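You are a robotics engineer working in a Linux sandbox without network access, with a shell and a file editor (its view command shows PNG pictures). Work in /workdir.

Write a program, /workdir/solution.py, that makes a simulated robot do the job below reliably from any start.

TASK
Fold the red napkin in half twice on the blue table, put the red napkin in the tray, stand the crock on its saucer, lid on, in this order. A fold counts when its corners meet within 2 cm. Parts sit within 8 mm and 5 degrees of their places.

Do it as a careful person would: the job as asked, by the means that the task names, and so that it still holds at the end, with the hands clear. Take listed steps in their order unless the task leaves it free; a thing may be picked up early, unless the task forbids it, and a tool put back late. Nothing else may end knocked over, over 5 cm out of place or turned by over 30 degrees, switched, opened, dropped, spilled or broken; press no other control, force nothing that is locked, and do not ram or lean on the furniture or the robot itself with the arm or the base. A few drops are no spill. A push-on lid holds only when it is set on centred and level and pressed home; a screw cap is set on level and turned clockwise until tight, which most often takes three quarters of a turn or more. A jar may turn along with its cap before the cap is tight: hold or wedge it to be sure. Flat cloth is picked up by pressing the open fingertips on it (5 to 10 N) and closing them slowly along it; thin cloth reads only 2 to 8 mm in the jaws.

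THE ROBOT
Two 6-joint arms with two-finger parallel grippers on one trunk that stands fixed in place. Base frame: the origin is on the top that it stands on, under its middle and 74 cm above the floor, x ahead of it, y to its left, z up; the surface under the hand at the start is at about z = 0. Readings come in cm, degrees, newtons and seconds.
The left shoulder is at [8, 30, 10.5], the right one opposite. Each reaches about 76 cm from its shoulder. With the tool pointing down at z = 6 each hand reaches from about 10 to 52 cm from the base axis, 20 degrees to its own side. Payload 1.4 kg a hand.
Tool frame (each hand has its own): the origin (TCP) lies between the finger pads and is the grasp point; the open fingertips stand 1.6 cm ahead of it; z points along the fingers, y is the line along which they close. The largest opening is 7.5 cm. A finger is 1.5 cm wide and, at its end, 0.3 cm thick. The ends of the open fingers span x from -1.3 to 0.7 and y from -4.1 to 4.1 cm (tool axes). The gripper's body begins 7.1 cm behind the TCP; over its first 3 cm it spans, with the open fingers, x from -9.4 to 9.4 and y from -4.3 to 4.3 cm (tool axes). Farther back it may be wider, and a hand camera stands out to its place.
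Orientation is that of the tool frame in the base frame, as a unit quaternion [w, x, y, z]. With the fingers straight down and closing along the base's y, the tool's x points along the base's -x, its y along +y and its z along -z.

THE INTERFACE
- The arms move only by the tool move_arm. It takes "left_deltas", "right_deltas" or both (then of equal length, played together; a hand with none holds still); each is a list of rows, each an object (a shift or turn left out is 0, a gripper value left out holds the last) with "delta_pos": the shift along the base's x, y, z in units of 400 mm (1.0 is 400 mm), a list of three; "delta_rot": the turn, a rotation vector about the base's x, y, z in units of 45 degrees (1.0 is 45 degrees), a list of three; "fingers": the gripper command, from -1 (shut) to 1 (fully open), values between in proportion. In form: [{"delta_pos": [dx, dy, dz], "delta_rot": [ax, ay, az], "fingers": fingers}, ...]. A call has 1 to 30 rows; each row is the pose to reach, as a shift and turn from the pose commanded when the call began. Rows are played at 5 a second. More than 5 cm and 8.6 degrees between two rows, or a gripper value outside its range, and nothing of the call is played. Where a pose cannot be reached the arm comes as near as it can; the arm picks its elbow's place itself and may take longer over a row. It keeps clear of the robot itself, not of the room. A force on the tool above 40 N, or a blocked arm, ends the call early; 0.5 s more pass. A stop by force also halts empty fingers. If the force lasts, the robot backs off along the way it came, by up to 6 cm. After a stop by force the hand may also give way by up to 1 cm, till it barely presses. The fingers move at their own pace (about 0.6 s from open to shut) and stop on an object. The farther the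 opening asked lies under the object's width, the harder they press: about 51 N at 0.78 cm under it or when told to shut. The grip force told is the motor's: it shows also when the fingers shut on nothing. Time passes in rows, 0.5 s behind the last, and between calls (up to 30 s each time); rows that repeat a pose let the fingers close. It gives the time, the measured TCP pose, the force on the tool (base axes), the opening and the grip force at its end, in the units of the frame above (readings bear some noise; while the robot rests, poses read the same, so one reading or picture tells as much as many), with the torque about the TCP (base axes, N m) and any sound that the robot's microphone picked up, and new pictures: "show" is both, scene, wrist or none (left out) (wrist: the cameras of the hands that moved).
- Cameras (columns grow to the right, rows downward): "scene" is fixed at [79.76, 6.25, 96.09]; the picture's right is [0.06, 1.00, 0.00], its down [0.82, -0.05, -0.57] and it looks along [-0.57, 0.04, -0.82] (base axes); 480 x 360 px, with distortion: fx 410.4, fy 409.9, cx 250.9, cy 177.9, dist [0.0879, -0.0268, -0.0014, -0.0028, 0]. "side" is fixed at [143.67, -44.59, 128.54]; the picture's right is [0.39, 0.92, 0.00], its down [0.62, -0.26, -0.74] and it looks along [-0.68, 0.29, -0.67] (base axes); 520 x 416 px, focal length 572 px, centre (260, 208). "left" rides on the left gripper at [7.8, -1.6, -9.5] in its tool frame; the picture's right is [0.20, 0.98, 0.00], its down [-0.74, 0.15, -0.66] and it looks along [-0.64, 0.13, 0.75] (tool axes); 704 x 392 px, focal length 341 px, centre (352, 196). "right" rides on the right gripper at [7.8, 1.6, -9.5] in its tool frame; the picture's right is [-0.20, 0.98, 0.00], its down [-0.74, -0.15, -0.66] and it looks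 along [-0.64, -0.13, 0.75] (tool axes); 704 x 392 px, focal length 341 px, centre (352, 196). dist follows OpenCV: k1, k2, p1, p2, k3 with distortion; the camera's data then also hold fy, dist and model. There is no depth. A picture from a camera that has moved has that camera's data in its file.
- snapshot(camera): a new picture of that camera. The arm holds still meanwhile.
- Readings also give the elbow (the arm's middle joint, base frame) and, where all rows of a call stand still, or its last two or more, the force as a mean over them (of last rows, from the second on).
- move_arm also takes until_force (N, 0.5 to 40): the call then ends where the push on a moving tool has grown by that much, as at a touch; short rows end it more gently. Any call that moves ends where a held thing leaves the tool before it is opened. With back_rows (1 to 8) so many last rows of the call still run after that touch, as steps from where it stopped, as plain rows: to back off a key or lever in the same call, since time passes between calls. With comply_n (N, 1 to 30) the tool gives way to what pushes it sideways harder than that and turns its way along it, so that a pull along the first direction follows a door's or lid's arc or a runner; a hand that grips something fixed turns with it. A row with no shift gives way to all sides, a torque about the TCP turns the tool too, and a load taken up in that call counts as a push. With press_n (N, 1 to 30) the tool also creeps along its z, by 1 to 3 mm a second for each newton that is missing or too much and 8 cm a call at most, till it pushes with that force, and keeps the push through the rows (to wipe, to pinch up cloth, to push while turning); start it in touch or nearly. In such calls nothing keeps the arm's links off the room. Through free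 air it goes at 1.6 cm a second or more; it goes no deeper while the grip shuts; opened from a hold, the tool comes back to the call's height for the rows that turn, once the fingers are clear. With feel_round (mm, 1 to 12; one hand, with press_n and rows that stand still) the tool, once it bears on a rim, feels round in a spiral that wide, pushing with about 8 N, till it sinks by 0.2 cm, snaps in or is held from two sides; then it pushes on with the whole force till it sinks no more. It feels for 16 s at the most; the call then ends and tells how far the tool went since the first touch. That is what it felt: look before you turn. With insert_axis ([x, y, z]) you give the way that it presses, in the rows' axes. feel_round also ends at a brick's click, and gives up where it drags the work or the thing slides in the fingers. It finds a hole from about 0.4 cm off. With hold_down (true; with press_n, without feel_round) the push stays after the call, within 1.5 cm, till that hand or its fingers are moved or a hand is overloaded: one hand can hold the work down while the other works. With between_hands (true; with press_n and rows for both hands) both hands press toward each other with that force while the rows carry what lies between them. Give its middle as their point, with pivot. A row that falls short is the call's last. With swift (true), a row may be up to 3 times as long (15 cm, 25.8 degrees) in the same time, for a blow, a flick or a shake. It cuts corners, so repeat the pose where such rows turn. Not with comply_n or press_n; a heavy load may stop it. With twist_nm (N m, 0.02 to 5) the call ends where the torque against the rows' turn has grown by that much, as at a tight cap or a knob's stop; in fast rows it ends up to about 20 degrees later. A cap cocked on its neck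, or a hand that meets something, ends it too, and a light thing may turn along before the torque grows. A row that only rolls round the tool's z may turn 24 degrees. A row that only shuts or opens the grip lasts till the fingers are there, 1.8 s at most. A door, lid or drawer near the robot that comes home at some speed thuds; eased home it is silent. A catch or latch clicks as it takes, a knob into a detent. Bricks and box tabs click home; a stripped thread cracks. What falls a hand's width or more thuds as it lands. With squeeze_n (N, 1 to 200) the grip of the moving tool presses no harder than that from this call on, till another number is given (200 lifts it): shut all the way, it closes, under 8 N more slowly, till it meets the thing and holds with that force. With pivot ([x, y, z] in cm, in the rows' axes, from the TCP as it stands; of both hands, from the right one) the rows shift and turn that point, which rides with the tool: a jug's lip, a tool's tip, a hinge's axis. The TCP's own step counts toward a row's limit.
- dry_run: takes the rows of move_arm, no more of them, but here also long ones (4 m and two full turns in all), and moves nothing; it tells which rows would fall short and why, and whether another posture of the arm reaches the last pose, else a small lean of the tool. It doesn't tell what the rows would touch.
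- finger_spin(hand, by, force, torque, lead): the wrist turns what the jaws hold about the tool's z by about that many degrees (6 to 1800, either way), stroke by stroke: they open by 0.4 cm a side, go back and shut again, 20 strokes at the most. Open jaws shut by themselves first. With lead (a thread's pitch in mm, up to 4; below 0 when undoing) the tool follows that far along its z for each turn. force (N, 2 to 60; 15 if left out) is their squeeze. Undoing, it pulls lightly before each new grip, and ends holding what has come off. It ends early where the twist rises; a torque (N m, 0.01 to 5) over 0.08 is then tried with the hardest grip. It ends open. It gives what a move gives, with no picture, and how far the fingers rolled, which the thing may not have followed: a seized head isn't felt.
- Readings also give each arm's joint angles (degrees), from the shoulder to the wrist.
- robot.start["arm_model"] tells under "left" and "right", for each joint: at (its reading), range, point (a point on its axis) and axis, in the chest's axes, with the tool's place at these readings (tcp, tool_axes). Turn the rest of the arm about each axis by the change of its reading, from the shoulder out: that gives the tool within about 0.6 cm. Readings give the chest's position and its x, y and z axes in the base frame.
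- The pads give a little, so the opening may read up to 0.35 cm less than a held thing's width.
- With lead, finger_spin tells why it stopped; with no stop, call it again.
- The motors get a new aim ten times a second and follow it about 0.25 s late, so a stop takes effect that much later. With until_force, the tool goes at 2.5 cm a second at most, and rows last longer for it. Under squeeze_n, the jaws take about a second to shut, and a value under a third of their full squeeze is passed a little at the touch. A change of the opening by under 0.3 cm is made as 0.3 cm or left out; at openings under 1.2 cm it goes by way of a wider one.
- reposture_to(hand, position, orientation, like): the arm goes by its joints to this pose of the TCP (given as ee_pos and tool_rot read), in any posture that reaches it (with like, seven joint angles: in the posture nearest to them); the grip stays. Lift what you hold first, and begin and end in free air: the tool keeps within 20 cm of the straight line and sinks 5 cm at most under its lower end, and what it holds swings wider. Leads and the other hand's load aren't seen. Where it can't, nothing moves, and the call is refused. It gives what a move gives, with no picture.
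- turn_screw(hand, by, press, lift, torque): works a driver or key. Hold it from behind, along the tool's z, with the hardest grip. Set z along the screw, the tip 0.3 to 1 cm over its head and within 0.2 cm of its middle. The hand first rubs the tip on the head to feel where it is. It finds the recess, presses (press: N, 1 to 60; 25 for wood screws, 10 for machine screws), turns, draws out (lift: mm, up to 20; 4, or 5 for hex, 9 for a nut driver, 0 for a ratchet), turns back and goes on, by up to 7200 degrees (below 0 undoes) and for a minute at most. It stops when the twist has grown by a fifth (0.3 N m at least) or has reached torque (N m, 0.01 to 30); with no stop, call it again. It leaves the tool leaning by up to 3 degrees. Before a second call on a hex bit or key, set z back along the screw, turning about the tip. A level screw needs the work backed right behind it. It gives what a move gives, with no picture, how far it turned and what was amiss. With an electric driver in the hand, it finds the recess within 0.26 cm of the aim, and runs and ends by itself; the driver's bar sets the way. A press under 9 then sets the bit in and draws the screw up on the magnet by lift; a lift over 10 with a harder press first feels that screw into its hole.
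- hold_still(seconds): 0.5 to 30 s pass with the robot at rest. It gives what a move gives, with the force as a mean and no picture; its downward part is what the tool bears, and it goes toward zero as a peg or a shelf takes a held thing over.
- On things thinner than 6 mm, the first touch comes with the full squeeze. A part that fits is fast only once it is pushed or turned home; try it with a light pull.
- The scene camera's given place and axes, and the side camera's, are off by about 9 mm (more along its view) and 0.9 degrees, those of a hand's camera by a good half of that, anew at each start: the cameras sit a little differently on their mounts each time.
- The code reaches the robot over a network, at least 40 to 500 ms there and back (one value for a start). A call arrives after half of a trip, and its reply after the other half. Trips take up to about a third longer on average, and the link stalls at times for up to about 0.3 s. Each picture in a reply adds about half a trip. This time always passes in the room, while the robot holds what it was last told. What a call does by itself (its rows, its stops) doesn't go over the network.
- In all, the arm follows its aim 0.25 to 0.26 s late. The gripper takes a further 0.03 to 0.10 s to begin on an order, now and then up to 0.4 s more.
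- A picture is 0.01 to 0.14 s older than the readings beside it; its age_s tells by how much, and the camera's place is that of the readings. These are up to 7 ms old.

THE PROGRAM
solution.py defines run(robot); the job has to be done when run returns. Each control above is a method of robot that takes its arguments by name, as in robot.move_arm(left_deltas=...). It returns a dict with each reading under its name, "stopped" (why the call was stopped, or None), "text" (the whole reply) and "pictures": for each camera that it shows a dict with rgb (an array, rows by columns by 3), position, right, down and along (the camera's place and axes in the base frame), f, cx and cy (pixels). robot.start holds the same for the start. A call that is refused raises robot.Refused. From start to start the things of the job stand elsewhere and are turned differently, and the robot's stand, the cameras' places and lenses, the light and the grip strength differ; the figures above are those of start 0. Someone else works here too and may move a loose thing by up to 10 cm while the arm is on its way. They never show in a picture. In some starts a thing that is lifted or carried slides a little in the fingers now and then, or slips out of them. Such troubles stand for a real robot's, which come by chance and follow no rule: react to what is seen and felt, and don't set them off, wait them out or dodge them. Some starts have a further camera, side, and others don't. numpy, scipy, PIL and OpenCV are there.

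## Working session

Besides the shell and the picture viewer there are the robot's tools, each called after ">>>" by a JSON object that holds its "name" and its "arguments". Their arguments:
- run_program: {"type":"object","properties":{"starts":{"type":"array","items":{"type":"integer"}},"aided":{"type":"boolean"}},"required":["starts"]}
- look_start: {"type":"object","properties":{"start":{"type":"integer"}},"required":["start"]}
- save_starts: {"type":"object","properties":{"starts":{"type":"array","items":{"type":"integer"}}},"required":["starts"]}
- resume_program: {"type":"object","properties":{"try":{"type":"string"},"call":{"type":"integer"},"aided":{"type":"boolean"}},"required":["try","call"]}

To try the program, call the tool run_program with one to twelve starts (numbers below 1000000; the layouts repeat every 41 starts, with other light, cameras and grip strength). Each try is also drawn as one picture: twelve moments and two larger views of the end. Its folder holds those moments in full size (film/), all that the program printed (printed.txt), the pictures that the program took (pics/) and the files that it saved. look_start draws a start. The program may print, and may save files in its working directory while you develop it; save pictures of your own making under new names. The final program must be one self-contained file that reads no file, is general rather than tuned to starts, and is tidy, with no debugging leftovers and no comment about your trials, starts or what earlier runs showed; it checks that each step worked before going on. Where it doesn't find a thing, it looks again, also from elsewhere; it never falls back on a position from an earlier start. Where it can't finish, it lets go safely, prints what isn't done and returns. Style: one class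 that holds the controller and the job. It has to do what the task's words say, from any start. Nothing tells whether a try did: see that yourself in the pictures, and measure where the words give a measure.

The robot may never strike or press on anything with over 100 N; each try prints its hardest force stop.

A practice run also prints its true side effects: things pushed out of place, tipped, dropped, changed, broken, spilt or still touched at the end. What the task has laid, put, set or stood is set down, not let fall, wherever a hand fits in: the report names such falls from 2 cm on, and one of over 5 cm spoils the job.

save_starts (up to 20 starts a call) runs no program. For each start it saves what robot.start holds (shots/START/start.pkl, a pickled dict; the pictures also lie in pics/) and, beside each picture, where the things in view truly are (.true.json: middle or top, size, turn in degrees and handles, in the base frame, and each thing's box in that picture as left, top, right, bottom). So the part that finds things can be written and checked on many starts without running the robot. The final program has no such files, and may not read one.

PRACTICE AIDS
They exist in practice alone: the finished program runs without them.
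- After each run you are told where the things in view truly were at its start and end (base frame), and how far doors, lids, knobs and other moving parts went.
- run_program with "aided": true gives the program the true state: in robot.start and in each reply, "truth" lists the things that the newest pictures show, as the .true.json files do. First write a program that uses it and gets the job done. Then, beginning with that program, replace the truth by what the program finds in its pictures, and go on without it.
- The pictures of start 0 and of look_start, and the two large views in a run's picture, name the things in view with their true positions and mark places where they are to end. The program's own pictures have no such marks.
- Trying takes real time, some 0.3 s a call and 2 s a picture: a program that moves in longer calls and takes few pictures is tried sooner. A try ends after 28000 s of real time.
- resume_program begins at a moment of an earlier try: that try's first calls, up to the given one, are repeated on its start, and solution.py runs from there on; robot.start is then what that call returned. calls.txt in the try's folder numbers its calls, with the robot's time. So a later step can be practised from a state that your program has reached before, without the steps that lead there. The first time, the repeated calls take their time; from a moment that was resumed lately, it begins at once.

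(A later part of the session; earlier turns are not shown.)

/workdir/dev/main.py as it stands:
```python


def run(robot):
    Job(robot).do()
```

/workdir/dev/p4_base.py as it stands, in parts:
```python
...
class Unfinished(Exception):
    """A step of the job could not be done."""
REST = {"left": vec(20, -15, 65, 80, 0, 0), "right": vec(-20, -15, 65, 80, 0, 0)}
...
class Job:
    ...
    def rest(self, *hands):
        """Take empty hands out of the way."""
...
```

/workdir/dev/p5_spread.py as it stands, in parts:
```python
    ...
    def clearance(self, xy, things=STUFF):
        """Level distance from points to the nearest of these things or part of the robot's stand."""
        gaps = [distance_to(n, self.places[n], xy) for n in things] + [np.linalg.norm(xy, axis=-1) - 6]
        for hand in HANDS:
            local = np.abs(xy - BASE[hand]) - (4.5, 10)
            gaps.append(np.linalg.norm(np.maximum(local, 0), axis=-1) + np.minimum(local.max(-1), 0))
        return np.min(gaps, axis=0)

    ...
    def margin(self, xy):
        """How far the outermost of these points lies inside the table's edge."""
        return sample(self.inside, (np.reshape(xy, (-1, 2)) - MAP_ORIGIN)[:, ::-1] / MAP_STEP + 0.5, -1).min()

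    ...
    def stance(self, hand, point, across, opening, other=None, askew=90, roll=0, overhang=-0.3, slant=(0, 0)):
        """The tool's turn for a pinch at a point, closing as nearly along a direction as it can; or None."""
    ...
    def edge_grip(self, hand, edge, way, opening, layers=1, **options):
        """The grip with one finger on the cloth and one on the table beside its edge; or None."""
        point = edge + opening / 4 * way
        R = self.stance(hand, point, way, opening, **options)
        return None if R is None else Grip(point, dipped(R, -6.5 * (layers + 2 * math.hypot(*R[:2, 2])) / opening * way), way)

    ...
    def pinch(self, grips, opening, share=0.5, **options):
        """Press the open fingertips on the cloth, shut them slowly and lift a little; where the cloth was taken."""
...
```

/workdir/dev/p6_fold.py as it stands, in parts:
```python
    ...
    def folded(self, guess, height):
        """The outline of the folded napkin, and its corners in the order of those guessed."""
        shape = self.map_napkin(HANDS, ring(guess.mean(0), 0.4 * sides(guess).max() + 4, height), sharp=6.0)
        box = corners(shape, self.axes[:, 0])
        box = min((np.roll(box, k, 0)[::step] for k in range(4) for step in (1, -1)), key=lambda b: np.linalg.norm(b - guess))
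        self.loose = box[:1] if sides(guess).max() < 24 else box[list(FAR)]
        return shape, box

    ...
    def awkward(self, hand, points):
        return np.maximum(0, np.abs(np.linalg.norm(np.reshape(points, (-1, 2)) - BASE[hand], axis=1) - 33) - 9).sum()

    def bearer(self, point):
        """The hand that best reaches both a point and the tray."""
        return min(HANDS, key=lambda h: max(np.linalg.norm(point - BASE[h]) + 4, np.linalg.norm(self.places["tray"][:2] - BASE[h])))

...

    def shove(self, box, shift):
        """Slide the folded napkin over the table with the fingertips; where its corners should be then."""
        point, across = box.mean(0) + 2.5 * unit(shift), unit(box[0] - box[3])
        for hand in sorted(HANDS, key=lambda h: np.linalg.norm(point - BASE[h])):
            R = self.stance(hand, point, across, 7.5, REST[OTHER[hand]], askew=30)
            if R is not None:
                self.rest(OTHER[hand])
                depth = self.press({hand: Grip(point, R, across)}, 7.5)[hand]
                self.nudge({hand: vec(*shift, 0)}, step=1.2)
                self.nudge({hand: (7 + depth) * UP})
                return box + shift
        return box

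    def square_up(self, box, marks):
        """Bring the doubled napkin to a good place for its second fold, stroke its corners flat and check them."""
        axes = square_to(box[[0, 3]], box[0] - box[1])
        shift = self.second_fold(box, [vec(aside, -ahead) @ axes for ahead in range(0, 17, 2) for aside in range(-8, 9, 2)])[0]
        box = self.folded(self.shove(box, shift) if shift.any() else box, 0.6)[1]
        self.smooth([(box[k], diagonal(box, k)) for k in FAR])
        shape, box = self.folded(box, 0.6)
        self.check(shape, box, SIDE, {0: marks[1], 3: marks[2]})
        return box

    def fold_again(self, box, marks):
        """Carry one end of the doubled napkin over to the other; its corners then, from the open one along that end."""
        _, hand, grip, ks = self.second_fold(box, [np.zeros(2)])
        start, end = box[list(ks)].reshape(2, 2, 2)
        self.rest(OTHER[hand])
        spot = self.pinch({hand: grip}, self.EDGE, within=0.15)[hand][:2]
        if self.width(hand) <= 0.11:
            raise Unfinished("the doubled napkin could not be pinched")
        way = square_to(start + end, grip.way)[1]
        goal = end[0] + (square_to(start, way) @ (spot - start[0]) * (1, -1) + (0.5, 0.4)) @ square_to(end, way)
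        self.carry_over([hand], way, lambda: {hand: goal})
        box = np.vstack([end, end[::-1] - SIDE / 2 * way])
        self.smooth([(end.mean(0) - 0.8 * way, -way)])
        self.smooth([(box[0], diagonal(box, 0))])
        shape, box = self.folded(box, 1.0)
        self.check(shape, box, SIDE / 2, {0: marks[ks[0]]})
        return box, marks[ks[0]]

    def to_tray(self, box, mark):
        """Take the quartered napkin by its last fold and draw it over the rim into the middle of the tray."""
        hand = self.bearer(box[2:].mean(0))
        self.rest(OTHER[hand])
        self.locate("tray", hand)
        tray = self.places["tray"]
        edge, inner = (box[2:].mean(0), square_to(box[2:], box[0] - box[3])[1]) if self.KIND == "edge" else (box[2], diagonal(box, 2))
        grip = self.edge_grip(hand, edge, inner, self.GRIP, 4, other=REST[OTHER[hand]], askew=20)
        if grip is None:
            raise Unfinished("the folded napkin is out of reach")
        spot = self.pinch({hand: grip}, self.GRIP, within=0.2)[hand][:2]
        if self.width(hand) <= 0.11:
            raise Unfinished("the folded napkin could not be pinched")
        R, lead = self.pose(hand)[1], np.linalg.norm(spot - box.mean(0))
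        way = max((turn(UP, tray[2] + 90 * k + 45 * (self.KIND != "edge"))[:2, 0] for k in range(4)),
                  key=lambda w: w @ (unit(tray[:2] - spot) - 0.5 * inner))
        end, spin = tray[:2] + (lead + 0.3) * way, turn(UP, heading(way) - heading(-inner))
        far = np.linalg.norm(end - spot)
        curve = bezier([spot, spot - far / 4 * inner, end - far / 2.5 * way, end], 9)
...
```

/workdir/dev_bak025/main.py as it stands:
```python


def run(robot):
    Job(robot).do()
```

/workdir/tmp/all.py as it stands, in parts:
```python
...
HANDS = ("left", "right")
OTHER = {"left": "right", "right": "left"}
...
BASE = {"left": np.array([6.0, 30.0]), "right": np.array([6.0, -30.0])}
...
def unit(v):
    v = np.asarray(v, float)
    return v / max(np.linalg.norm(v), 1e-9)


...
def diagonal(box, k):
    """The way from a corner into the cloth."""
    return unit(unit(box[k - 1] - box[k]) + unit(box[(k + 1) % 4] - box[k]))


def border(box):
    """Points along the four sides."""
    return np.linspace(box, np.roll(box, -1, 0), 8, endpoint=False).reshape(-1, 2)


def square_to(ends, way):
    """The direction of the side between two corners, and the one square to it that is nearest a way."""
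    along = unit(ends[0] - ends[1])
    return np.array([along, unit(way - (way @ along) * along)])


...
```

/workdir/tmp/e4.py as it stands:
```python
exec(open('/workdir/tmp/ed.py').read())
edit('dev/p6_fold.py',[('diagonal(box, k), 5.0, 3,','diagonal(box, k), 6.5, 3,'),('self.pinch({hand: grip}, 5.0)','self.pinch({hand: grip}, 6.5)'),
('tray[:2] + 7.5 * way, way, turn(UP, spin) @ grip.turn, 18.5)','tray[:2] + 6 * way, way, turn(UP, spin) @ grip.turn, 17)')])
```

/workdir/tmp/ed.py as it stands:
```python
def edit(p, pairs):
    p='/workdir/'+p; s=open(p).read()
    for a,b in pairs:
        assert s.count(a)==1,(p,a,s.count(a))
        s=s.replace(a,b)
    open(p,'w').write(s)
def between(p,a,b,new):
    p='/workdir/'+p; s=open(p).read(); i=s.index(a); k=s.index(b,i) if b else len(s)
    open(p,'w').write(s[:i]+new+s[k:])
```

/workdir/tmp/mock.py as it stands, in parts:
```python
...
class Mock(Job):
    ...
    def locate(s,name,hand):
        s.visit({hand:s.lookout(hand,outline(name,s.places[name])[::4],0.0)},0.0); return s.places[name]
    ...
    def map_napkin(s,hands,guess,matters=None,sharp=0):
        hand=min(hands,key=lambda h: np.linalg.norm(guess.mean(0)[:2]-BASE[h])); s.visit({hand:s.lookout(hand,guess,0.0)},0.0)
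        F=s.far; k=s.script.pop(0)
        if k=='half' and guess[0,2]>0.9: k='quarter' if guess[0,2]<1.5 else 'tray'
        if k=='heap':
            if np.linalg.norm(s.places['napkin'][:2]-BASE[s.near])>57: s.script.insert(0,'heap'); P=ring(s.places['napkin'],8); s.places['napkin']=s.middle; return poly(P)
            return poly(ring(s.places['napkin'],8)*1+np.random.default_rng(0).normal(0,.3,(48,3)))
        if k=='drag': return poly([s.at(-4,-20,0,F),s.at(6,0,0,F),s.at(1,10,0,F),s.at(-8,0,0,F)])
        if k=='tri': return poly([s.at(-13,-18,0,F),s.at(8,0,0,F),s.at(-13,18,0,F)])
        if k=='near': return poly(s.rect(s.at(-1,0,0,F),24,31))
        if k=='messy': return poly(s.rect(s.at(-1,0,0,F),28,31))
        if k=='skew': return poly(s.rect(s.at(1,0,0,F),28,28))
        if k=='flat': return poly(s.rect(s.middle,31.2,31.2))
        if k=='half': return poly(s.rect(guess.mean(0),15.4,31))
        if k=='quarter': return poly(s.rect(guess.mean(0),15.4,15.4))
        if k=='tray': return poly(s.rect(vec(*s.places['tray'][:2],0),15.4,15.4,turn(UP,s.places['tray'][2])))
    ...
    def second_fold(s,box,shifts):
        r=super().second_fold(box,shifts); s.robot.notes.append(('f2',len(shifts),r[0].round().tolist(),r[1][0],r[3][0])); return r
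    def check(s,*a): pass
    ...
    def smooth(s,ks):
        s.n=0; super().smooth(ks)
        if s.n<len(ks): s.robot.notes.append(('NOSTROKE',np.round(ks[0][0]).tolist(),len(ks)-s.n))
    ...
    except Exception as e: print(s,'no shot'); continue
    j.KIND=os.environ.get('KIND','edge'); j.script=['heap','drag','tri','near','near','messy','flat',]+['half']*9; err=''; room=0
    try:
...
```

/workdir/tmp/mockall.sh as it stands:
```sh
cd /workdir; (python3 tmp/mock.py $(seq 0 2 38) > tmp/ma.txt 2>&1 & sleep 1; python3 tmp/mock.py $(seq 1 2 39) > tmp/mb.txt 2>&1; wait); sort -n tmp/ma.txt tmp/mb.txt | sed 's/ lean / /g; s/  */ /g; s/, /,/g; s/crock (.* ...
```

```bash
cd /workdir; python3 - <<'E'
exec(open('/workdir/tmp/ed.py').read())
between('dev/p6_fold.py','    def bearer(','    def shove(','''    def shifts(self, box):
        """The shifts by which the folded napkin can be slid over the table, each with a cost for the way and the place."""
        found, room = [], self.clearance(border(box)).min()
        for shift in 2.0 * (np.indices((17, 17)).reshape(2, -1).T - 8):
            passing = [self.clearance(border(box + s * shift)).min() for s in (0.25, 0.5, 0.75, 1)]
            if not shift.any() or min(passing) > min(0.5, room - 1) and self.margin(box + shift) > 0:
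                found.append((shift, 3 * max(0, 3.5 - passing[-1]) + 0.1 * np.linalg.norm(shift) + 3 * shift.any()))
        return found

    def haul(self, hand, point):
        """How awkward it is for a hand to take the napkin at a point and bring it to the tray."""
        return self.awkward(hand, point) + 3 * max(0, np.linalg.norm(self.places["tray"][:2] - BASE[hand]) - 52)

    def second_fold(self, box, shifts):
        """The best way to fold the doubled napkin after one of these shifts: shift, hand, grip, and which corners go to which."""
        options = []
        for n, (shift, cost) in enumerate(shifts):
            middle = box.mean(0) + shift
            cost += min(self.haul(h, middle) for h in HANDS) / 2
            for ks in ((0, 1, 3, 2), (3, 2, 0, 1)):
                ends = (box[list(ks)] + shift).reshape(2, 2, 2).mean(1)
                facing = unit(ends[0] - middle) @ unit(self.places["tray"][:2] - middle)
                options += [(cost + self.awkward(h, ends) + 40 * max(0, 0.3 - facing), n, h, ks) for h in HANDS]
        for _, n, hand, ks in sorted(options):
            start, end = (box[list(ks)] + shifts[n][0]).reshape(2, 2, 2)
            way, rested = square_to(start, end[0] - start[0])[1], REST[OTHER[hand]]
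            grip = self.edge_grip(hand, start.mean(0), way, self.EDGE, 2, other=rested, askew=10)
            if grip and self.stance(hand, end.mean(0) - 4 * way, way, 3.0, rested, askew=10) is not None:
                return shifts[n][0], hand, grip, ks
        raise Unfinished("the doubled napkin is out of reach")

    def crease(self, box):
        """The middle of the quartered napkin's last fold, and the way from there into the cloth."""
        return (box[2:].mean(0), square_to(box[2:], box[0] - box[3])[1]) if self.KIND == "edge" else (box[2], diagonal(box, 2))

    def tray_grip(self, box, shifts):
        """The best way to take the quartered napkin by its last fold after one of these shifts: shift, hand and grip."""
        edge, inner = self.crease(box)
        options = [(cost + self.haul(h, edge + shift), n, h) for n, (shift, cost) in enumerate(shifts) for h in HANDS]
        for _, n, hand in sorted(options)[:100]:
            grip = self.edge_grip(hand, edge + shifts[n][0], inner, self.GRIP, 4, other=REST[OTHER[hand]], askew=20)
            if grip and np.linalg.norm(self.places["tray"][:2] - BASE[hand]) < 65:
                return shifts[n][0], hand, grip
        raise Unfinished("the folded napkin is out of reach")

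''')
between('dev/p6_fold.py','        axes = square_to(box[[0, 3]]','        self.smooth([(box[k]','''        for k in range(3):
            shift = self.second_fold(box, self.shifts(box))[0]
            if k and not shift.any():
                break
            box = self.folded(self.shove(box, shift) if shift.any() else box, 0.6)[1]
''')
edit('dev/p6_fold.py',[("self.second_fold(box, [np.zeros(2)])","self.second_fold(box, [(np.zeros(2), 0)])")])
between('dev/p6_fold.py','        hand = self.bearer(box[2:]','        spot = self.pinch({hand: grip}, self.GRIP','''        shift, hand, grip = self.tray_grip(box, self.shifts(box))
        if shift.any():
            box = self.folded(self.shove(box, shift), 1.0)[1]
            _, hand, grip = self.tray_grip(box, [(np.zeros(2), 0)])
        self.rest(OTHER[hand])
        self.locate("tray", hand)
        tray, inner = self.places["tray"], grip.way
''')
s=open('dev/p6_fold.py').read()
a='''        edge, inner = (box[2:].mean(0), square_to(box[2:], box[0] - box[3])[1]) if self.KIND == "edge" else (box[2], diagonal(box, 2))
        self.smooth'''
assert a in s
open('dev/p6_fold.py','w').write(s.replace(a,'''        edge, inner = self.crease(box)
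        self.smooth'''))
s=open('tmp/mock.py').read()
s=s.replace("s.robot.notes.append(('f2',len(shifts),r[0].round().tolist(),r[1][0],r[3][0])); return r","s.robot.notes.append(('f2',r[0].round().astype(int).tolist(),r[1][0]+'WRONG'*(r[3][0]==3)) if r[0].any() or len(shifts)==1 else ('',)); return r\n    def tray_grip(s,box,shifts):\n        r=super().tray_grip(box,shifts); s.robot.notes.append(('T',r[0].round().astype(int).tolist(),r[1][0])); return r")
s=s.replace("F=s.far; k=s.script.pop(0)","F=s.far; k=s.script.pop(0)\n        if k=='half' and s.robot.stage=='map_napkin' and sharp==0: raise Unfinished('NOT FLAT')")
s=s.replace("+['half']*9","+['half']*19")
open('tmp/mock.py','w').write(s)
E
sed -i "s/s\/crock (.\*;\/\//s\/crock ([^;]*;\/\/g; s\/lid ([^;]*;\/\/g; s\/spread2 [^;]*;\/\/; s\/ ; \/ \/g/" tmp/mockall.sh; cat tmp/mockall.sh; bash tmp/mockall.sh
```

```text
cd /workdir; (python3 tmp/mock.py $(seq 0 2 38) > tmp/ma.txt 2>&1 & sleep 1; python3 tmp/mock.py $(seq 1 2 39) > tmp/mb.txt 2>&1; wait); sort -n tmp/ma.txt tmp/mb.txt | sed 's/ lean / /g; s/  */ /g; s/, /,/g; s/crock ([^;]*;//g; s/lid ([^;]*;//g; s/spread2 [^;]*;//; s/ ; / /g' | cut -c1-250
0 [37.5 11.5] 0 l room 3.7 t 347 cpu 5  carry_2 [17,27]; f2 [-12,2] l; f2 [0,0] l; carry_1 [22]; T [0,0] l; to_tra1 [27];  
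1 [ 32.5 -27.5] 5 r room 3.6 t 338 cpu 6 open_out self left;  carry_2 [34,15]; f2 [0,0] r; carry_1 [30]; T [0,0] r; to_tra1 [21];  
2 [32. 12.5] 0 l room 4.2 t 348 cpu 5  take_side self left; carry_2 [22,23]; f2 [-8,0] l; f2 [0,0] l; carry_1 [22]; T [0,0] l; to_tra1 [29];  
3 [33. 9.5] 0 l room 2.9 t 348 cpu 5  carry_2 [19,22]; f2 [-12,0] l; f2 [0,0] l; carry_1 [19]; T [0,0] l; to_tra1 [30];  
4 [33. 9.] -5 l room 1.8 t 348 cpu 5  carry_2 [15,22]; f2 [-8,0] l; f2 [0,0] l; carry_1 [21]; T [0,0] l; to_tra1 [30];  stack self right; 
5 [37. 13.5] 0 l room 4.1 t 336 cpu 5  carry_2 [16,28]; f2 [-8,4] l; f2 [0,0] l; carry_1 [24]; T [0,0] l; to_tra1 [24];  
6 [31. 30.] -5 l room 3.5 t 358 cpu 10   spread self right; carry_2 [15,31]; f2 [0,0] l; carry_1 [30]; T [0,0] l; to_tra1 [19];  
7 [38. 16.5] 0 l room 0.9 t 372 cpu 6  carry_2 [18,32]; f2 [-16,0] lWRONG; f2 [-2,-2] l; f2 [0,0] l; carry_1 [24]; T [-2,0] l; T [0,0] l; to_tra1 [27];  
8 [ 31.5 -27.5] 5 r room 3.6 t 344 cpu 6 lay_out self left;  carry_2 [33,15]; f2 [0,0] r; carry_1 [30]; T [0,0] r; to_tra1 [21];  
9 [37.5 0. ] 0 l room 4.0 t 346 cpu 5  carry_2 [20,20]; f2 [-16,-8] r; f2 [0,0] r; carry_1 [30]; T [0,0] l; to_tra1 [30];  
10 [ 33. -21.] 0 r room 3.4 t 331 cpu 5  carry_2 [31,13]; f2 [0,0] r; carry_1 [30]; T [0,0] r; to_tra1 [20];  
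11 [38. 0.] 0 l room 3.5 t 343 cpu 5  carry_2 [20,20]; f2 [-16,-6] r; f2 [0,0] r; carry_1 [30]; T [0,0] l; to_tra1 [30];  
12 [37.5 12. ] 0 l room 0.1 t 374 cpu 6 spread NOGRIP;  carry_2 [17,27]; f2 [-16,0] lWRONG; f2 [-4,-4] l; f2 [0,0] l; carry_1 [19]; T [0,6] l; T [0,0] l; to_tra1 [30];  
13 [38.5 13.5] 0 l room 2.8 t 342 cpu 5  carry_2 [16,30]; f2 [-10,4] l; f2 [0,0] l; carry_1 [25]; T [0,0] l; to_tra1 [24];  
14 [32.5 21.5] 0 l room 3.8 t 361 cpu 8   carry_2 [13,33]; f2 [0,0] l; carry_1 [26]; T [0,0] l; to_tra1 [20];  
15 [33.5 9. ] 0 l room 2.9 t 351 cpu 5  carry_2 [19,22]; f2 [-12,0] l; f2 [0,0] l; carry_1 [19]; T [0,0] l; to_tra1 [30];  stack self right; 
16 [30. -1.] 0 r room 3.2 t 344 cpu 5  carry_2 [22,22]; f2 [-12,0] r; f2 [0,0] r; carry_1 [31]; T [0,0] l; to_tra1 [30];  
17 [ 32.5 -15.5] 0 r room 3.9 t 425 cpu 9   take_side self right; carry_2 [25,19]; f2 [-10,0] r; f2 [0,0] r; carry_1 [30]; T [-6,8] l; T [0,0] l; to_tra1 [20];  
18 [ 35.5 -18.5] 0 r room 0.6 t 353 cpu 5  spread NOGRIP; carry_2 [30,17]; f2 [0,0] rWRONG; carry_1 [25]; T [-2,-4] r; T [0,0] r; to_tra1 [16];  
19 [30.5 16. ] 0 l room 0.8 t 192 cpu 6 UNFINISHED map_napkin NOT FLAT map_napkin < open_out < spread < fold_and_store < <module>  spread NOGRIP;
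20 [29.5 29. ] -5 l room 1.6 t 354 cpu 9 lay_out gap 2.5; lay_out self right; open_out self right;  take_side self right; spread gap 3.0; carry_2 [16,9]; f2 [-2,4] l; f2 [0,0] l; carry_1 [30]; T [0,0] l; to_tra1 [43];  stack self left; 
21 [30. 1.] 0 l room 1.2 t 355 cpu 5  carry_2 [22,22]; f2 [0,-6] r; f2 [0,0] r; carry_1 [30]; T [-2,6] l; T [0,0] l; to_tra1 [30];  
22 [33. 9.] 0 l room 3.3 t 350 cpu 5  carry_2 [19,22]; f2 [-12,0] l; f2 [0,0] l; carry_1 [19]; T [0,0] l; to_tra1 [30];  
23 [35. 11.] 0 l room 1.4 t 344 cpu 5  spread NOGRIP; carry_2 [17,14]; f2 [-10,-2] l; f2 [0,0] l; carry_1 [19]; T [0,0] l; to_tra1 [30];  
24 [ 32.5 -21.5] 0 r room 3.9 t 334 cpu 5  carry_2 [30,13]; f2 [0,0] r; carry_1 [30]; T [0,0] r; to_tra1 [20];  
25 [29. 7.5] 0 l room 2.7 t 351 cpu 6  spread gap 1.8; carry_2 [23,22]; f2 [-4,6] l; f2 [0,0] l; carry_1 [22]; T [0,0] l; to_tra1 [29];  
26 [37. 3.5] 0 l room 3.8 t 360 cpu 5  carry_2 [19,21]; f2 [-14,-14] r; f2 [0,0] r; carry_1 [30]; T [0,8] l; T [0,0] l; to_tra1 [30];  
27 [34. 9.5] 0 l room 2.4 t 351 cpu 5  carry_2 [18,23]; f2 [-12,-2] l; f2 [0,0] l; carry_1 [18]; T [0,0] l; to_tra1 [30];  
28 [35.5 1. ] 0 l room 4.0 t 351 cpu 5  carry_2 [20,20]; f2 [-16,-6] r; f2 [0,0] r; carry_1 [31]; T [0,0] l; to_tra1 [30];  
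29 [33.5 -9. ] 0 r room 2.8 t 394 cpu 6  carry_2 [22,19]; f2 [-12,-2] r; f2 [0,0] r; carry_1 [30]; T [0,6] l; T [0,0] l; to_tra1 [20];  
30 [36.5 0. ] 0 l room 4.0 t 359 cpu 6  carry_2 [20,20]; f2 [-16,-10] r; f2 [0,0] r; carry_1 [30]; T [0,6] l; T [0,0] l; to_tra1 [30];  
31 [ 32. -27.] 5 r room 3.0 t 343 cpu 6 lay_out self left; open_out self left;  carry_2 [33,15]; f2 [0,0] r; carry_1 [30]; T [0,0] r; to_tra1 [21];  
32 [ 38. -18.5] 0 r room 0.5 t 397 cpu 6  carry_2 [25,17]; f2 [-12,-4] r; f2 [0,0] r; carry_1 [30]; T [0,16] l; T [0,0] l; to_tra1 [21];  
33 [33.5 10. ] 0 l room 2.4 t 365 cpu 6  carry_2 [18,22]; f2 [-10,-2] l; f2 [0,0] l; carry_1 [18]; T [0,4] l; T [0,0] l; to_tra1 [30];  
34 [39.5 -4.5] 0 r room 1.9 t 353 cpu 6  carry_2 [23,18]; f2 [-14,-6] r; f2 [0,0] r; carry_1 [30]; T [0,10] l; T [0,0] l; to_tra1 [30];  
35 [ 32.5 -21.5] 0 r room 3.8 t 333 cpu 5  carry_2 [30,13]; f2 [0,0] r; carry_1 [30]; T [0,0] r; to_tra1 [20];  
36 [33.5 8.5] 0 l room 2.7 t 350 cpu 5  carry_2 [19,22]; f2 [-12,0] l; f2 [0,0] l; carry_1 [18]; T [0,0] l; to_tra1 [30];  
37 [36.5 18. ] -5 l room 3.4 t 340 cpu 6  carry_2 [16,29]; f2 [-6,0] l; f2 [0,0] l; carry_1 [26]; T [0,0] l; to_tra1 [24];  
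38 [30. 33.5] 0 l room 3.6 t 336 cpu 8  carry_2 [14,43]; f2 [0,0] l; carry_1 [30]; T [0,0] l; to_tra1 [20];  
39 [39. 5.] 0 l room 2.3 t 348 cpu 6  carry_2 [19,22]; f2 [-14,-2] l; f2 [0,0] l; carry_1 [17]; T [0,0] l; to_tra1 [30];  
```

```bash
cd /workdir && ls dev tmp | head -100 && wc -l dev/p*.py dev/x17.py dev/xh.py dev/dev_tail.py dev/main.py
```

```text
dev:
a_core.py
b_exp.py
build.sh
dev_tail.py
main.py
p1_geom.py
p2_vision.py
p3_cloth.py
p4_base.py
p5_spread.py
p6_fold.py
p7_crock.py
p8_job.py
res.py
x1.py
x10.py
x11.py
x12.py
x13.py
x14.py
x15.py
x16.py
x17.py
x2.py
x3.py
x4.py
x5.py
x6.py
x7.py
x8.py
x9.py
xh.py

tmp:
all.py
cal.pkl
cal1.py
cal2.py
cal3.pkl
cal3.py
cal4.py
cal5.py
cal6.py
col.py
crk.py
crk2.py
crop.py
curl.py
e1.py
e2.py
e3.py
e4.py
e5.py
ear.py
ed.py
f1.py
f2.py
f3.py
f4.py
f5.py
fing.py
flat.py
g1.py
g2.py
g3.py
geo.py
hold.py
inset.py
lay.py
lay2.py
lay3.py
lib.py
m.png
ma.txt
maps.py
mb.txt
mkres.py
mock.py
mockall.sh
mont.py
mv.py
mx.py
ov.py
ov0.png
ov1.png
ov2.png
ov2.py
ov3.png
ph.py
pic.py
pin.py
pin.txt
pin2.py
pin3.py
pin4.py
reach.py
rep.py
slide.py
sync.py
   132 dev/p1_geom.py
   245 dev/p2_vision.py
   159 dev/p3_cloth.py
   409 dev/p4_base.py
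   449 dev/p5_spread.py
   195 dev/p6_fold.py
   155 dev/p7_crock.py
    36 dev/p8_job.py
    81 dev/x17.py
    43 dev/xh.py
   176 dev/dev_tail.py
     4 dev/main.py
  2084 total
```

```bash
cd /workdir && cat dev/p6_fold.py dev/p8_job.py dev/x17.py dev/xh.py
```

```text
    # ------------------------------------------------------------ folding

    TILT, EDGE, KIND, GRIP = 30, 6.0, "edge", 5.0

    def release(self, hands):
        self.let_go(hands, 3.0)

    def carry_over(self, hands, way, goals):
        """Carry the pinched side over in an arc and let it go; goals() tells where the fingertips are to end by now."""
        def poses(hand, goal, stops):
            """The tool's x turns over with the cloth, but is kept from standing steeply."""
            start, x = starts[hand], first[hand]
            half, level = np.linalg.norm(goal - start) / 2, np.sign(x @ axis) * abs(x[:2] @ way) ** 3 * axis
            return [(vec(*(start + s * (goal - start)), max(z * half, 2.3)),
                     aligned(turn(axis, slope) @ x + math.sin(math.radians(slope)) * level, turn(axis, tilt * s) @ -UP))
                    for s, z, slope in stops]
        axis, starts = np.cross(UP, vec(*way, 0)), {h: self.tip(h)[:2] for h in hands}
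        first = {h: unit(self.pose(h)[1][:, 0] * (1, 1, 0)) for h in hands}
        tilt = 30 if len(hands) == 2 else self.TILT
        for stops in (((0.2, 0.45, 60), (0.5, 0.9, 90)), ((0.75, 0.52, 120), (0.9, 0.25, 155), (1, 0, 180))):
            ways = {h: poses(h, goal, stops) for h, goal in goals().items()}
            self.carry(ways, step=2.2)
        turns = {h: self.true(h, self.aimed(h))[1] for h in hands}
        self.settle({h: (ways[h][-1][0] - 1.6 * R[:, 2], R) for h, R in turns.items()}, tries=2)
        self.release(hands)

    def folded(self, guess, height):
        """The outline of the folded napkin, and its corners in the order of those guessed."""
        shape = self.map_napkin(HANDS, ring(guess.mean(0), 0.4 * sides(guess).max() + 4, height), sharp=6.0)
        box = corners(shape, self.axes[:, 0])
        box = min((np.roll(box, k, 0)[::step] for k in range(4) for step in (1, -1)), key=lambda b: np.linalg.norm(b - guess))
        self.loose = box[:1] if sides(guess).max() < 24 else box[list(FAR)]
        return shape, box

    def check(self, shape, box, length, marks):
        """Make sure that the layers lie on each other; marks tells how the pattern runs at the top layer's corners."""
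        short = [(pattern(shape, box, k) - mark + 0.6) % CHECK - 0.6 for k, mark in marks.items()]
        if np.abs(sides(box) - (SIDE / 2, length, SIDE / 2, length)).max() > 1.3 or ragged(shape.rim, box) > 1.0 \
                or np.linalg.norm(short, axis=1).max() > 1.5:
            raise Unfinished("the napkin's corners do not meet")

    def fold_once(self, square, grips):
        """Carry the near corners of the flat napkin over to the far ones, which the pinch draws along a little."""
        def goals():
            after = self.look("scene")
            found = [drift(before, after, p) for p in square[list(FAR)]]
            fit, shift = max(found, key=lambda f: f[0])
            if fit > 0.8:
                ends.append(square[list(FAR)] + [s if f > 0.8 and np.linalg.norm(s - shift) < 2.2 else shift for f, s in found])
            if not ends:
                raise Unfinished("the napkin has left its place")
            return {h: ends[-1].mean(0) + (side * span / 2, -3.1) @ square_to(ends[-1], way) for h, side in zip(HANDS, (1, -1))}
        way, ends = unit(square[0] + square[3] - square[1] - square[2]), []
        self.rest(*HANDS)
        before = self.look("scene")
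        self.take_side(grips)
        span = np.linalg.norm(self.tip("left") - self.tip("right"))
        self.carry_over(HANDS, way, goals)
        self.loose = ends[-1]
        return ends[-1][[0, 0, 1, 1]] - np.outer((0, 1, 1, 0), SIDE / 2 * square_to(ends[-1], way)[1])

    def awkward(self, hand, points):
        return np.maximum(0, np.abs(np.linalg.norm(np.reshape(points, (-1, 2)) - BASE[hand], axis=1) - 33) - 9).sum()

    def shifts(self, box):
        """The shifts by which the folded napkin can be slid over the table, each with a cost for the way and the place."""
        found, room = [], self.clearance(border(box)).min()
        for shift in 2.0 * (np.indices((17, 17)).reshape(2, -1).T - 8):
            passing = [self.clearance(border(box + s * shift)).min() for s in (0.25, 0.5, 0.75, 1)]
            if not shift.any() or min(passing) > min(0.5, room - 1) and self.margin(box + shift) > 0:
                found.append((shift, 3 * max(0, 3.5 - passing[-1]) + 0.1 * np.linalg.norm(shift) + 3 * shift.any()))
        return found

    def haul(self, hand, point):
        """How awkward it is for a hand to take the napkin at a point and bring it to the tray."""
        return self.awkward(hand, point) + 3 * max(0, np.linalg.norm(self.places["tray"][:2] - BASE[hand]) - 52)

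    def second_fold(self, box, shifts):
        """The best way to fold the doubled napkin after one of these shifts: shift, hand, grip, and which corners go to which."""
        options = []
        for n, (shift, cost) in enumerate(shifts):
            middle = box.mean(0) + shift
            cost += min(self.haul(h, middle) for h in HANDS) / 2
            for ks in ((0, 1, 3, 2), (3, 2, 0, 1)):
                ends = (box[list(ks)] + shift).reshape(2, 2, 2).mean(1)
                facing = unit(ends[0] - middle) @ unit(self.places["tray"][:2] - middle)
                options += [(cost + self.awkward(h, ends) + 40 * max(0, 0.3 - facing), n, h, ks) for h in HANDS]
        for _, n, hand, ks in sorted(options):
            start, end = (box[list(ks)] + shifts[n][0]).reshape(2, 2, 2)
            way, rested = square_to(start, end[0] - start[0])[1], REST[OTHER[hand]]
            grip = self.edge_grip(hand, start.mean(0), way, self.EDGE, 2, other=rested, askew=10)
            if grip and self.stance(hand, end.mean(0) - 4 * way, way, 3.0, rested, askew=10) is not None:
                return shifts[n][0], hand, grip, ks
        raise Unfinished("the doubled napkin is out of reach")

    def crease(self, box):
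        """The middle of the quartered napkin's last fold, and the way from there into the cloth."""
        return (box[2:].mean(0), square_to(box[2:], box[0] - box[3])[1]) if self.KIND == "edge" else (box[2], diagonal(box, 2))

    def tray_grip(self, box, shifts):
        """The best way to take the quartered napkin by its last fold after one of these shifts: shift, hand and grip."""
        edge, inner = self.crease(box)
        options = [(cost + self.haul(h, edge + shift), n, h) for n, (shift, cost) in enumerate(shifts) for h in HANDS]
        for _, n, hand in sorted(options)[:100]:
            grip = self.edge_grip(hand, edge + shifts[n][0], inner, self.GRIP, 4, other=REST[OTHER[hand]], askew=20)
            if grip and np.linalg.norm(self.places["tray"][:2] - BASE[hand]) < 65:
                return shifts[n][0], hand, grip
        raise Unfinished("the folded napkin is out of reach")

    def shove(self, box, shift):
        """Slide the folded napkin over the table with the fingertips; where its corners should be then."""
        point, across = box.mean(0) + 2.5 * unit(shift), unit(box[0] - box[3])
        for hand in sorted(HANDS, key=lambda h: np.linalg.norm(point - BASE[h])):
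            R = self.stance(hand, point, across, 7.5, REST[OTHER[hand]], askew=30)
            if R is not None:
                self.rest(OTHER[hand])
                depth = self.press({hand: Grip(point, R, across)}, 7.5)[hand]
                self.nudge({hand: vec(*shift, 0)}, step=1.2)
                self.nudge({hand: (7 + depth) * UP})
                return box + shift
        return box

    def square_up(self, box, marks):
        """Bring the doubled napkin to a good place for its second fold, stroke its corners flat and check them."""
        for k in range(3):
            shift = self.second_fold(box, self.shifts(box))[0]
            if k and not shift.any():
                break
            box = self.folded(self.shove(box, shift) if shift.any() else box, 0.6)[1]
        self.smooth([(box[k], diagonal(box, k)) for k in FAR])
        shape, box = self.folded(box, 0.6)
        self.check(shape, box, SIDE, {0: marks[1], 3: marks[2]})
        return box

    def fold_again(self, box, marks):
        """Carry one end of the doubled napkin over to the other; its corners then, from the open one along that end."""
        _, hand, grip, ks = self.second_fold(box, [(np.zeros(2), 0)])
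        start, end = box[list(ks)].reshape(2, 2, 2)
        self.rest(OTHER[hand])
        spot = self.pinch({hand: grip}, self.EDGE, within=0.15)[hand][:2]
        if self.width(hand) <= 0.11:
            raise Unfinished("the doubled napkin could not be pinched")
        way = square_to(start + end, grip.way)[1]
        goal = end[0] + (square_to(start, way) @ (spot - start[0]) * (1, -1) + (0.5, 0.4)) @ square_to(end, way)
        self.carry_over([hand], way, lambda: {hand: goal})
        box = np.vstack([end, end[::-1] - SIDE / 2 * way])
        self.smooth([(end.mean(0) - 0.8 * way, -way)])
        self.smooth([(box[0], diagonal(box, 0))])
        shape, box = self.folded(box, 1.0)
        self.check(shape, box, SIDE / 2, {0: marks[ks[0]]})
        return box, marks[ks[0]]

    def to_tray(self, box, mark):
        """Take the quartered napkin by its last fold and draw it over the rim into the middle of the tray."""
        shift, hand, grip = self.tray_grip(box, self.shifts(box))
        if shift.any():
            box = self.folded(self.shove(box, shift), 1.0)[1]
            _, hand, grip = self.tray_grip(box, [(np.zeros(2), 0)])
        self.rest(OTHER[hand])
        self.locate("tray", hand)
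        tray, inner = self.places["tray"], grip.way
        spot = self.pinch({hand: grip}, self.GRIP, within=0.2)[hand][:2]
        if self.width(hand) <= 0.11:
            raise Unfinished("the folded napkin could not be pinched")
        R, lead = self.pose(hand)[1], np.linalg.norm(spot - box.mean(0))
        way = max((turn(UP, tray[2] + 90 * k + 45 * (self.KIND != "edge"))[:2, 0] for k in range(4)),
                  key=lambda w: w @ (unit(tray[:2] - spot) - 0.5 * inner))
        end, spin = tray[:2] + (lead + 0.3) * way, turn(UP, heading(way) - heading(-inner))
        far = np.linalg.norm(end - spot)
        curve = bezier([spot, spot - far / 4 * inner, end - far / 2.5 * way, end], 9)
        left = np.r_[np.cumsum(np.linalg.norm(np.diff(curve, axis=0), axis=1)[::-1])[::-1], 0]
        stops = []
        for k in range(1, 9):
            ahead = unit(curve[min(k + 1, 8)] - curve[k - 1]) if k < 8 else way
            upright = tool(heading(R[:, 1]) - 90 + wrap(heading(way) - heading(-inner)) * min(1, k / 6))
            stops.append((vec(*curve[k], min(6.0, 2.9 + left[k] / 3)), turn(np.cross(UP, vec(*ahead, 0)), 30 * min(1, k / 3)) @ upright))
        self.carry({hand: stops}, step=2.0)
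        self.release([hand])
        box = tray[:2] + (box - box.mean(0)) @ spin[:2, :2].T
        box = self.folded(box, 1.6)[1]
        edge, inner = self.crease(box)
        self.smooth([(edge + (7.3 if self.KIND == "edge" else 8.0) * inner, -inner)])
        self.smooth([(box[0], diagonal(box, 0))])
        shape, box = self.folded(box, 1.6)
        if distance_to("tray", tray, box).max() > -0.6:
            raise Unfinished("the napkin did not get into the tray")
        self.check(shape, box, SIDE / 2, {0: mark})
        return box

    def fold_and_store(self):
        shape, square, grips = self.spread()
        marks = [pattern(shape, square, k) for k in range(4)]
        box = self.square_up(self.fold_once(square, grips), marks)
        return self.to_tray(*self.fold_again(box, marks))

    # ------------------------------------------------------------ the job

    def prepare(self):
        self.survey()
        self.make_room()

    def make_room(self):
        for name in self.plan_zone():
            self.make_way(name)
        self.disturbed = False

    def napkin(self, attempts=7):
        """Fold the napkin twice and put it in the tray; from the beginning again if a check fails."""
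        for left in reversed(range(attempts)):
            try:
                return self.fold_and_store()
            except Unfinished:
                self.put_down()
                if not left:
                    raise
                self.search("napkin")

    def do(self):
        steps = [("finding the things", self.prepare),
                 ("folding the napkin and putting it in the tray", self.napkin),
                 ("standing the crock on its saucer", lambda: self.stack("crock", "saucer", WELL)),
                 ("putting the lid on", lambda: self.stack("lid", "crock", SEAT))]
        try:
            while steps:
                steps[0][1]()
                steps.pop(0)
        except Unfinished as trouble:
            print(f"Stopped: {trouble}. Not done: {'; '.join(name for name, _ in steps)}.")
            self.put_down()
        self.swing(REST)


def experiment(j):
    k = int(os.getcwd().split("start")[-1]) // 41
    mapper, release, pinch, stroke = j.map_napkin, j.release, j.pinch, j.stroke

    def note(tag, **kw):
        j.look("scene")
        pairs(j, tag)
        ev(j, tag, **kw)

    def check(shape, box, length, marks):
        short = np.array([(pattern(shape, box, c) - m + 0.6) % CHECK - 0.6 for c, m in marks.items()])
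        try:
            Job.check(j, shape, box, length, marks)
            j.log("NEAT yes", meet(j), brief(short))
        except Unfinished:
            j.log("NEAT no", meet(j), brief(short))
        ev(j, "check", box=box, length=length, marks=marks, short=short)
        if meet(j)[0] > 3.2 or length < 20 and meet(j)[1] > 5:
            raise Unfinished("truly bad")

    def spy_map(*a, **kw):
        if j.state["time"] > LIMIT + 230 * j.folding:
            raise TimeoutError()
        return mapper(*a, **kw)

    def spy_release(hands):
        note("held", tips={h: j.tip(h) for h in hands}, z={h: j.pose(h)[1][:, 2] for h in hands})
        release(hands)
        note("released")

    def spy_stroke(grips):
        stroke(grips)
        if j.folding:
            note("stroked", grips={h: tuple(g) for h, g in grips.items()})

    def spy_pinch(grips, *a, **kw):
        r = pinch(grips, *a, **kw)
        if j.folding:
            if len(r) == 1:
                j.look(*r)
            note("pinched", spots=r, w={h: j.width(h) for h in r}, tips={h: j.tip(h) for h in r}, grips={h: tuple(g) for h, g in grips.items()})
        return r
    j.check, j.map_napkin, j.release, j.pinch, j.stroke, j.folding = check, spy_map, spy_release, spy_pinch, spy_stroke, False
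    j.prepare()
    while j.state["time"] < LIMIT:
        try:
            j.folding = False
            shape, square, grips = j.spread()
            j.folding = True
            k += 1
            j.KIND, j.GRIP = (("edge", 5.0), ("corner", 4.5), ("edge", 6.5))[k % 3]
            j.TILT = (30, 55)[k % 2]
            j.log("variant", j.KIND, j.GRIP, j.TILT)
            marks = [pattern(shape, square, c) for c in range(4)]
            ev(j, "flat", box=square, marks=marks, variant=(j.KIND, j.GRIP, j.TILT))
            guess = j.fold_once(square, grips)
            ev(j, "guess", box=guess)
            box = j.square_up(guess, marks)
            j.log("FOLD1", meet(j))
            box, mark = j.fold_again(box, marks)
            j.log("FOLD2", meet(j))
            ev(j, "fold2", box=box)
            box = j.to_tray(box, mark)
            j.log("TRAY", meet(j), j.truth["red napkin"]["centre"], j.truth["tray"]["centre"])
            ev(j, "tray", box=box)
            j.places["napkin"] = vec(*box.mean(0), 0)
        except TimeoutError:
            break
        except Exception as e:
            j.log(repr(e) if isinstance(e, Unfinished) else traceback.format_exc()[-500:])
            try:
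                j.put_down()
                j.search("napkin")
            except Unfinished as e:
                j.log("AGAIN", repr(e))
    j.put_down()


LIMIT = 420


def resume(j):
    import base64, zlib
    key = min(RESUME, key=lambda k: abs(k[0] - j.state["time"]) + abs(k[1] - j.state["left_ee_pos"][0]))
    d = RESUME[key]
    j.errors = {k: np.array(v) for k, v in d["errors"].items()}
    j.places = {k: None if v is None else np.array(v) for k, v in d["places"].items()}
    j.aim = {h: forward(h, np.array(q)) for h, q in d["aim"].items()}
    j.jaws = {h: 0.0 if j.width(h) < 1.2 else j.width(h) for h in HANDS}
    for k, v in d["zone"].items():
        setattr(j, k, np.array(v) if isinstance(v, list) else v)
    top = np.frombuffer(zlib.decompress(base64.b64decode(d["top"])), np.uint8).reshape(MAP_SHAPE).copy()
    j.inside = cv2.distanceTransform(top, cv2.DIST_L2, 3) * MAP_STEP - 1
    pickle.dump(("zone", j.calls, dict(middle=j.middle, axes=j.axes, near=j.near, far=j.far, inside=j.inside)), j.trace)
    j.log("resume", d["name"], d["k"])
    return d["k"]


def own(j):
    return np.array(j.truth["red napkin"]["own_corners"])


def meet(j):
    C = own(j)
    D = np.linalg.norm(C[:, None] - C[None], axis=2)
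    return round(float(min(max(D[0, 1], D[2, 3]), max(D[1, 2], D[3, 0]))), 1), round(float(D.max()), 1)


def ev(j, tag, **kw):
    pickle.dump(("ev", j.calls, tag, dict(kw, C=own(j), t=j.state["time"])), j.trace)
    j.trace.flush()


def pairs(j, tag):
    C = own(j)
    m = meet(j)
    if m[1] < 12:
        b = C[:, 2].argmin()
        j.log("P", tag, m, *[np.round(c - C[0] * (1, 1, 0), 1) for c in C], "top", j.truth["red napkin"]["top_z"])
    else:
        ps = min(([(0, 1), (3, 2)], [(1, 2), (0, 3)]), key=lambda ps: sum(np.linalg.norm(C[a] - C[b]) for a, b in ps))
        j.log("P", tag, m, *[f"{a}-{b} {np.round(C[a, :2] - C[b, :2], 1)} z {C[a, 2]} {C[b, 2]} at {C[b, :2]}" for a, b in ps], "top", j.truth["red napkin"]["top_z"])
```

```bash
cd /workdir && cat dev/build.sh && dev/build.sh x17.py && python3 -c "
ks=[0,2,3,5,9,11,13,15,21,22,27,30]
print([41*44+k for k in ks])"
```

```text
#!/bin/bash
# build.sh [experiment file]: without an argument the final program
cd /workdir/dev
if [ -z "$1" ]; then cat p[0-9]*.py main.py > ../solution.py; else cat p[0-9]*.py dev_tail.py res.py xh.py "$1" > ../solution.py; fi
python3 -m py_compile ../solution.py && date
cd /tmp && python3 -c "import sys; sys.path.insert(0,'/workdir'); import solution; print('import ok')"
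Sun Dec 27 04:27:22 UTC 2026
import ok
[1804, 1806, 1807, 1809, 1813, 1815, 1817, 1819, 1825, 1826, 1831, 1834]
```

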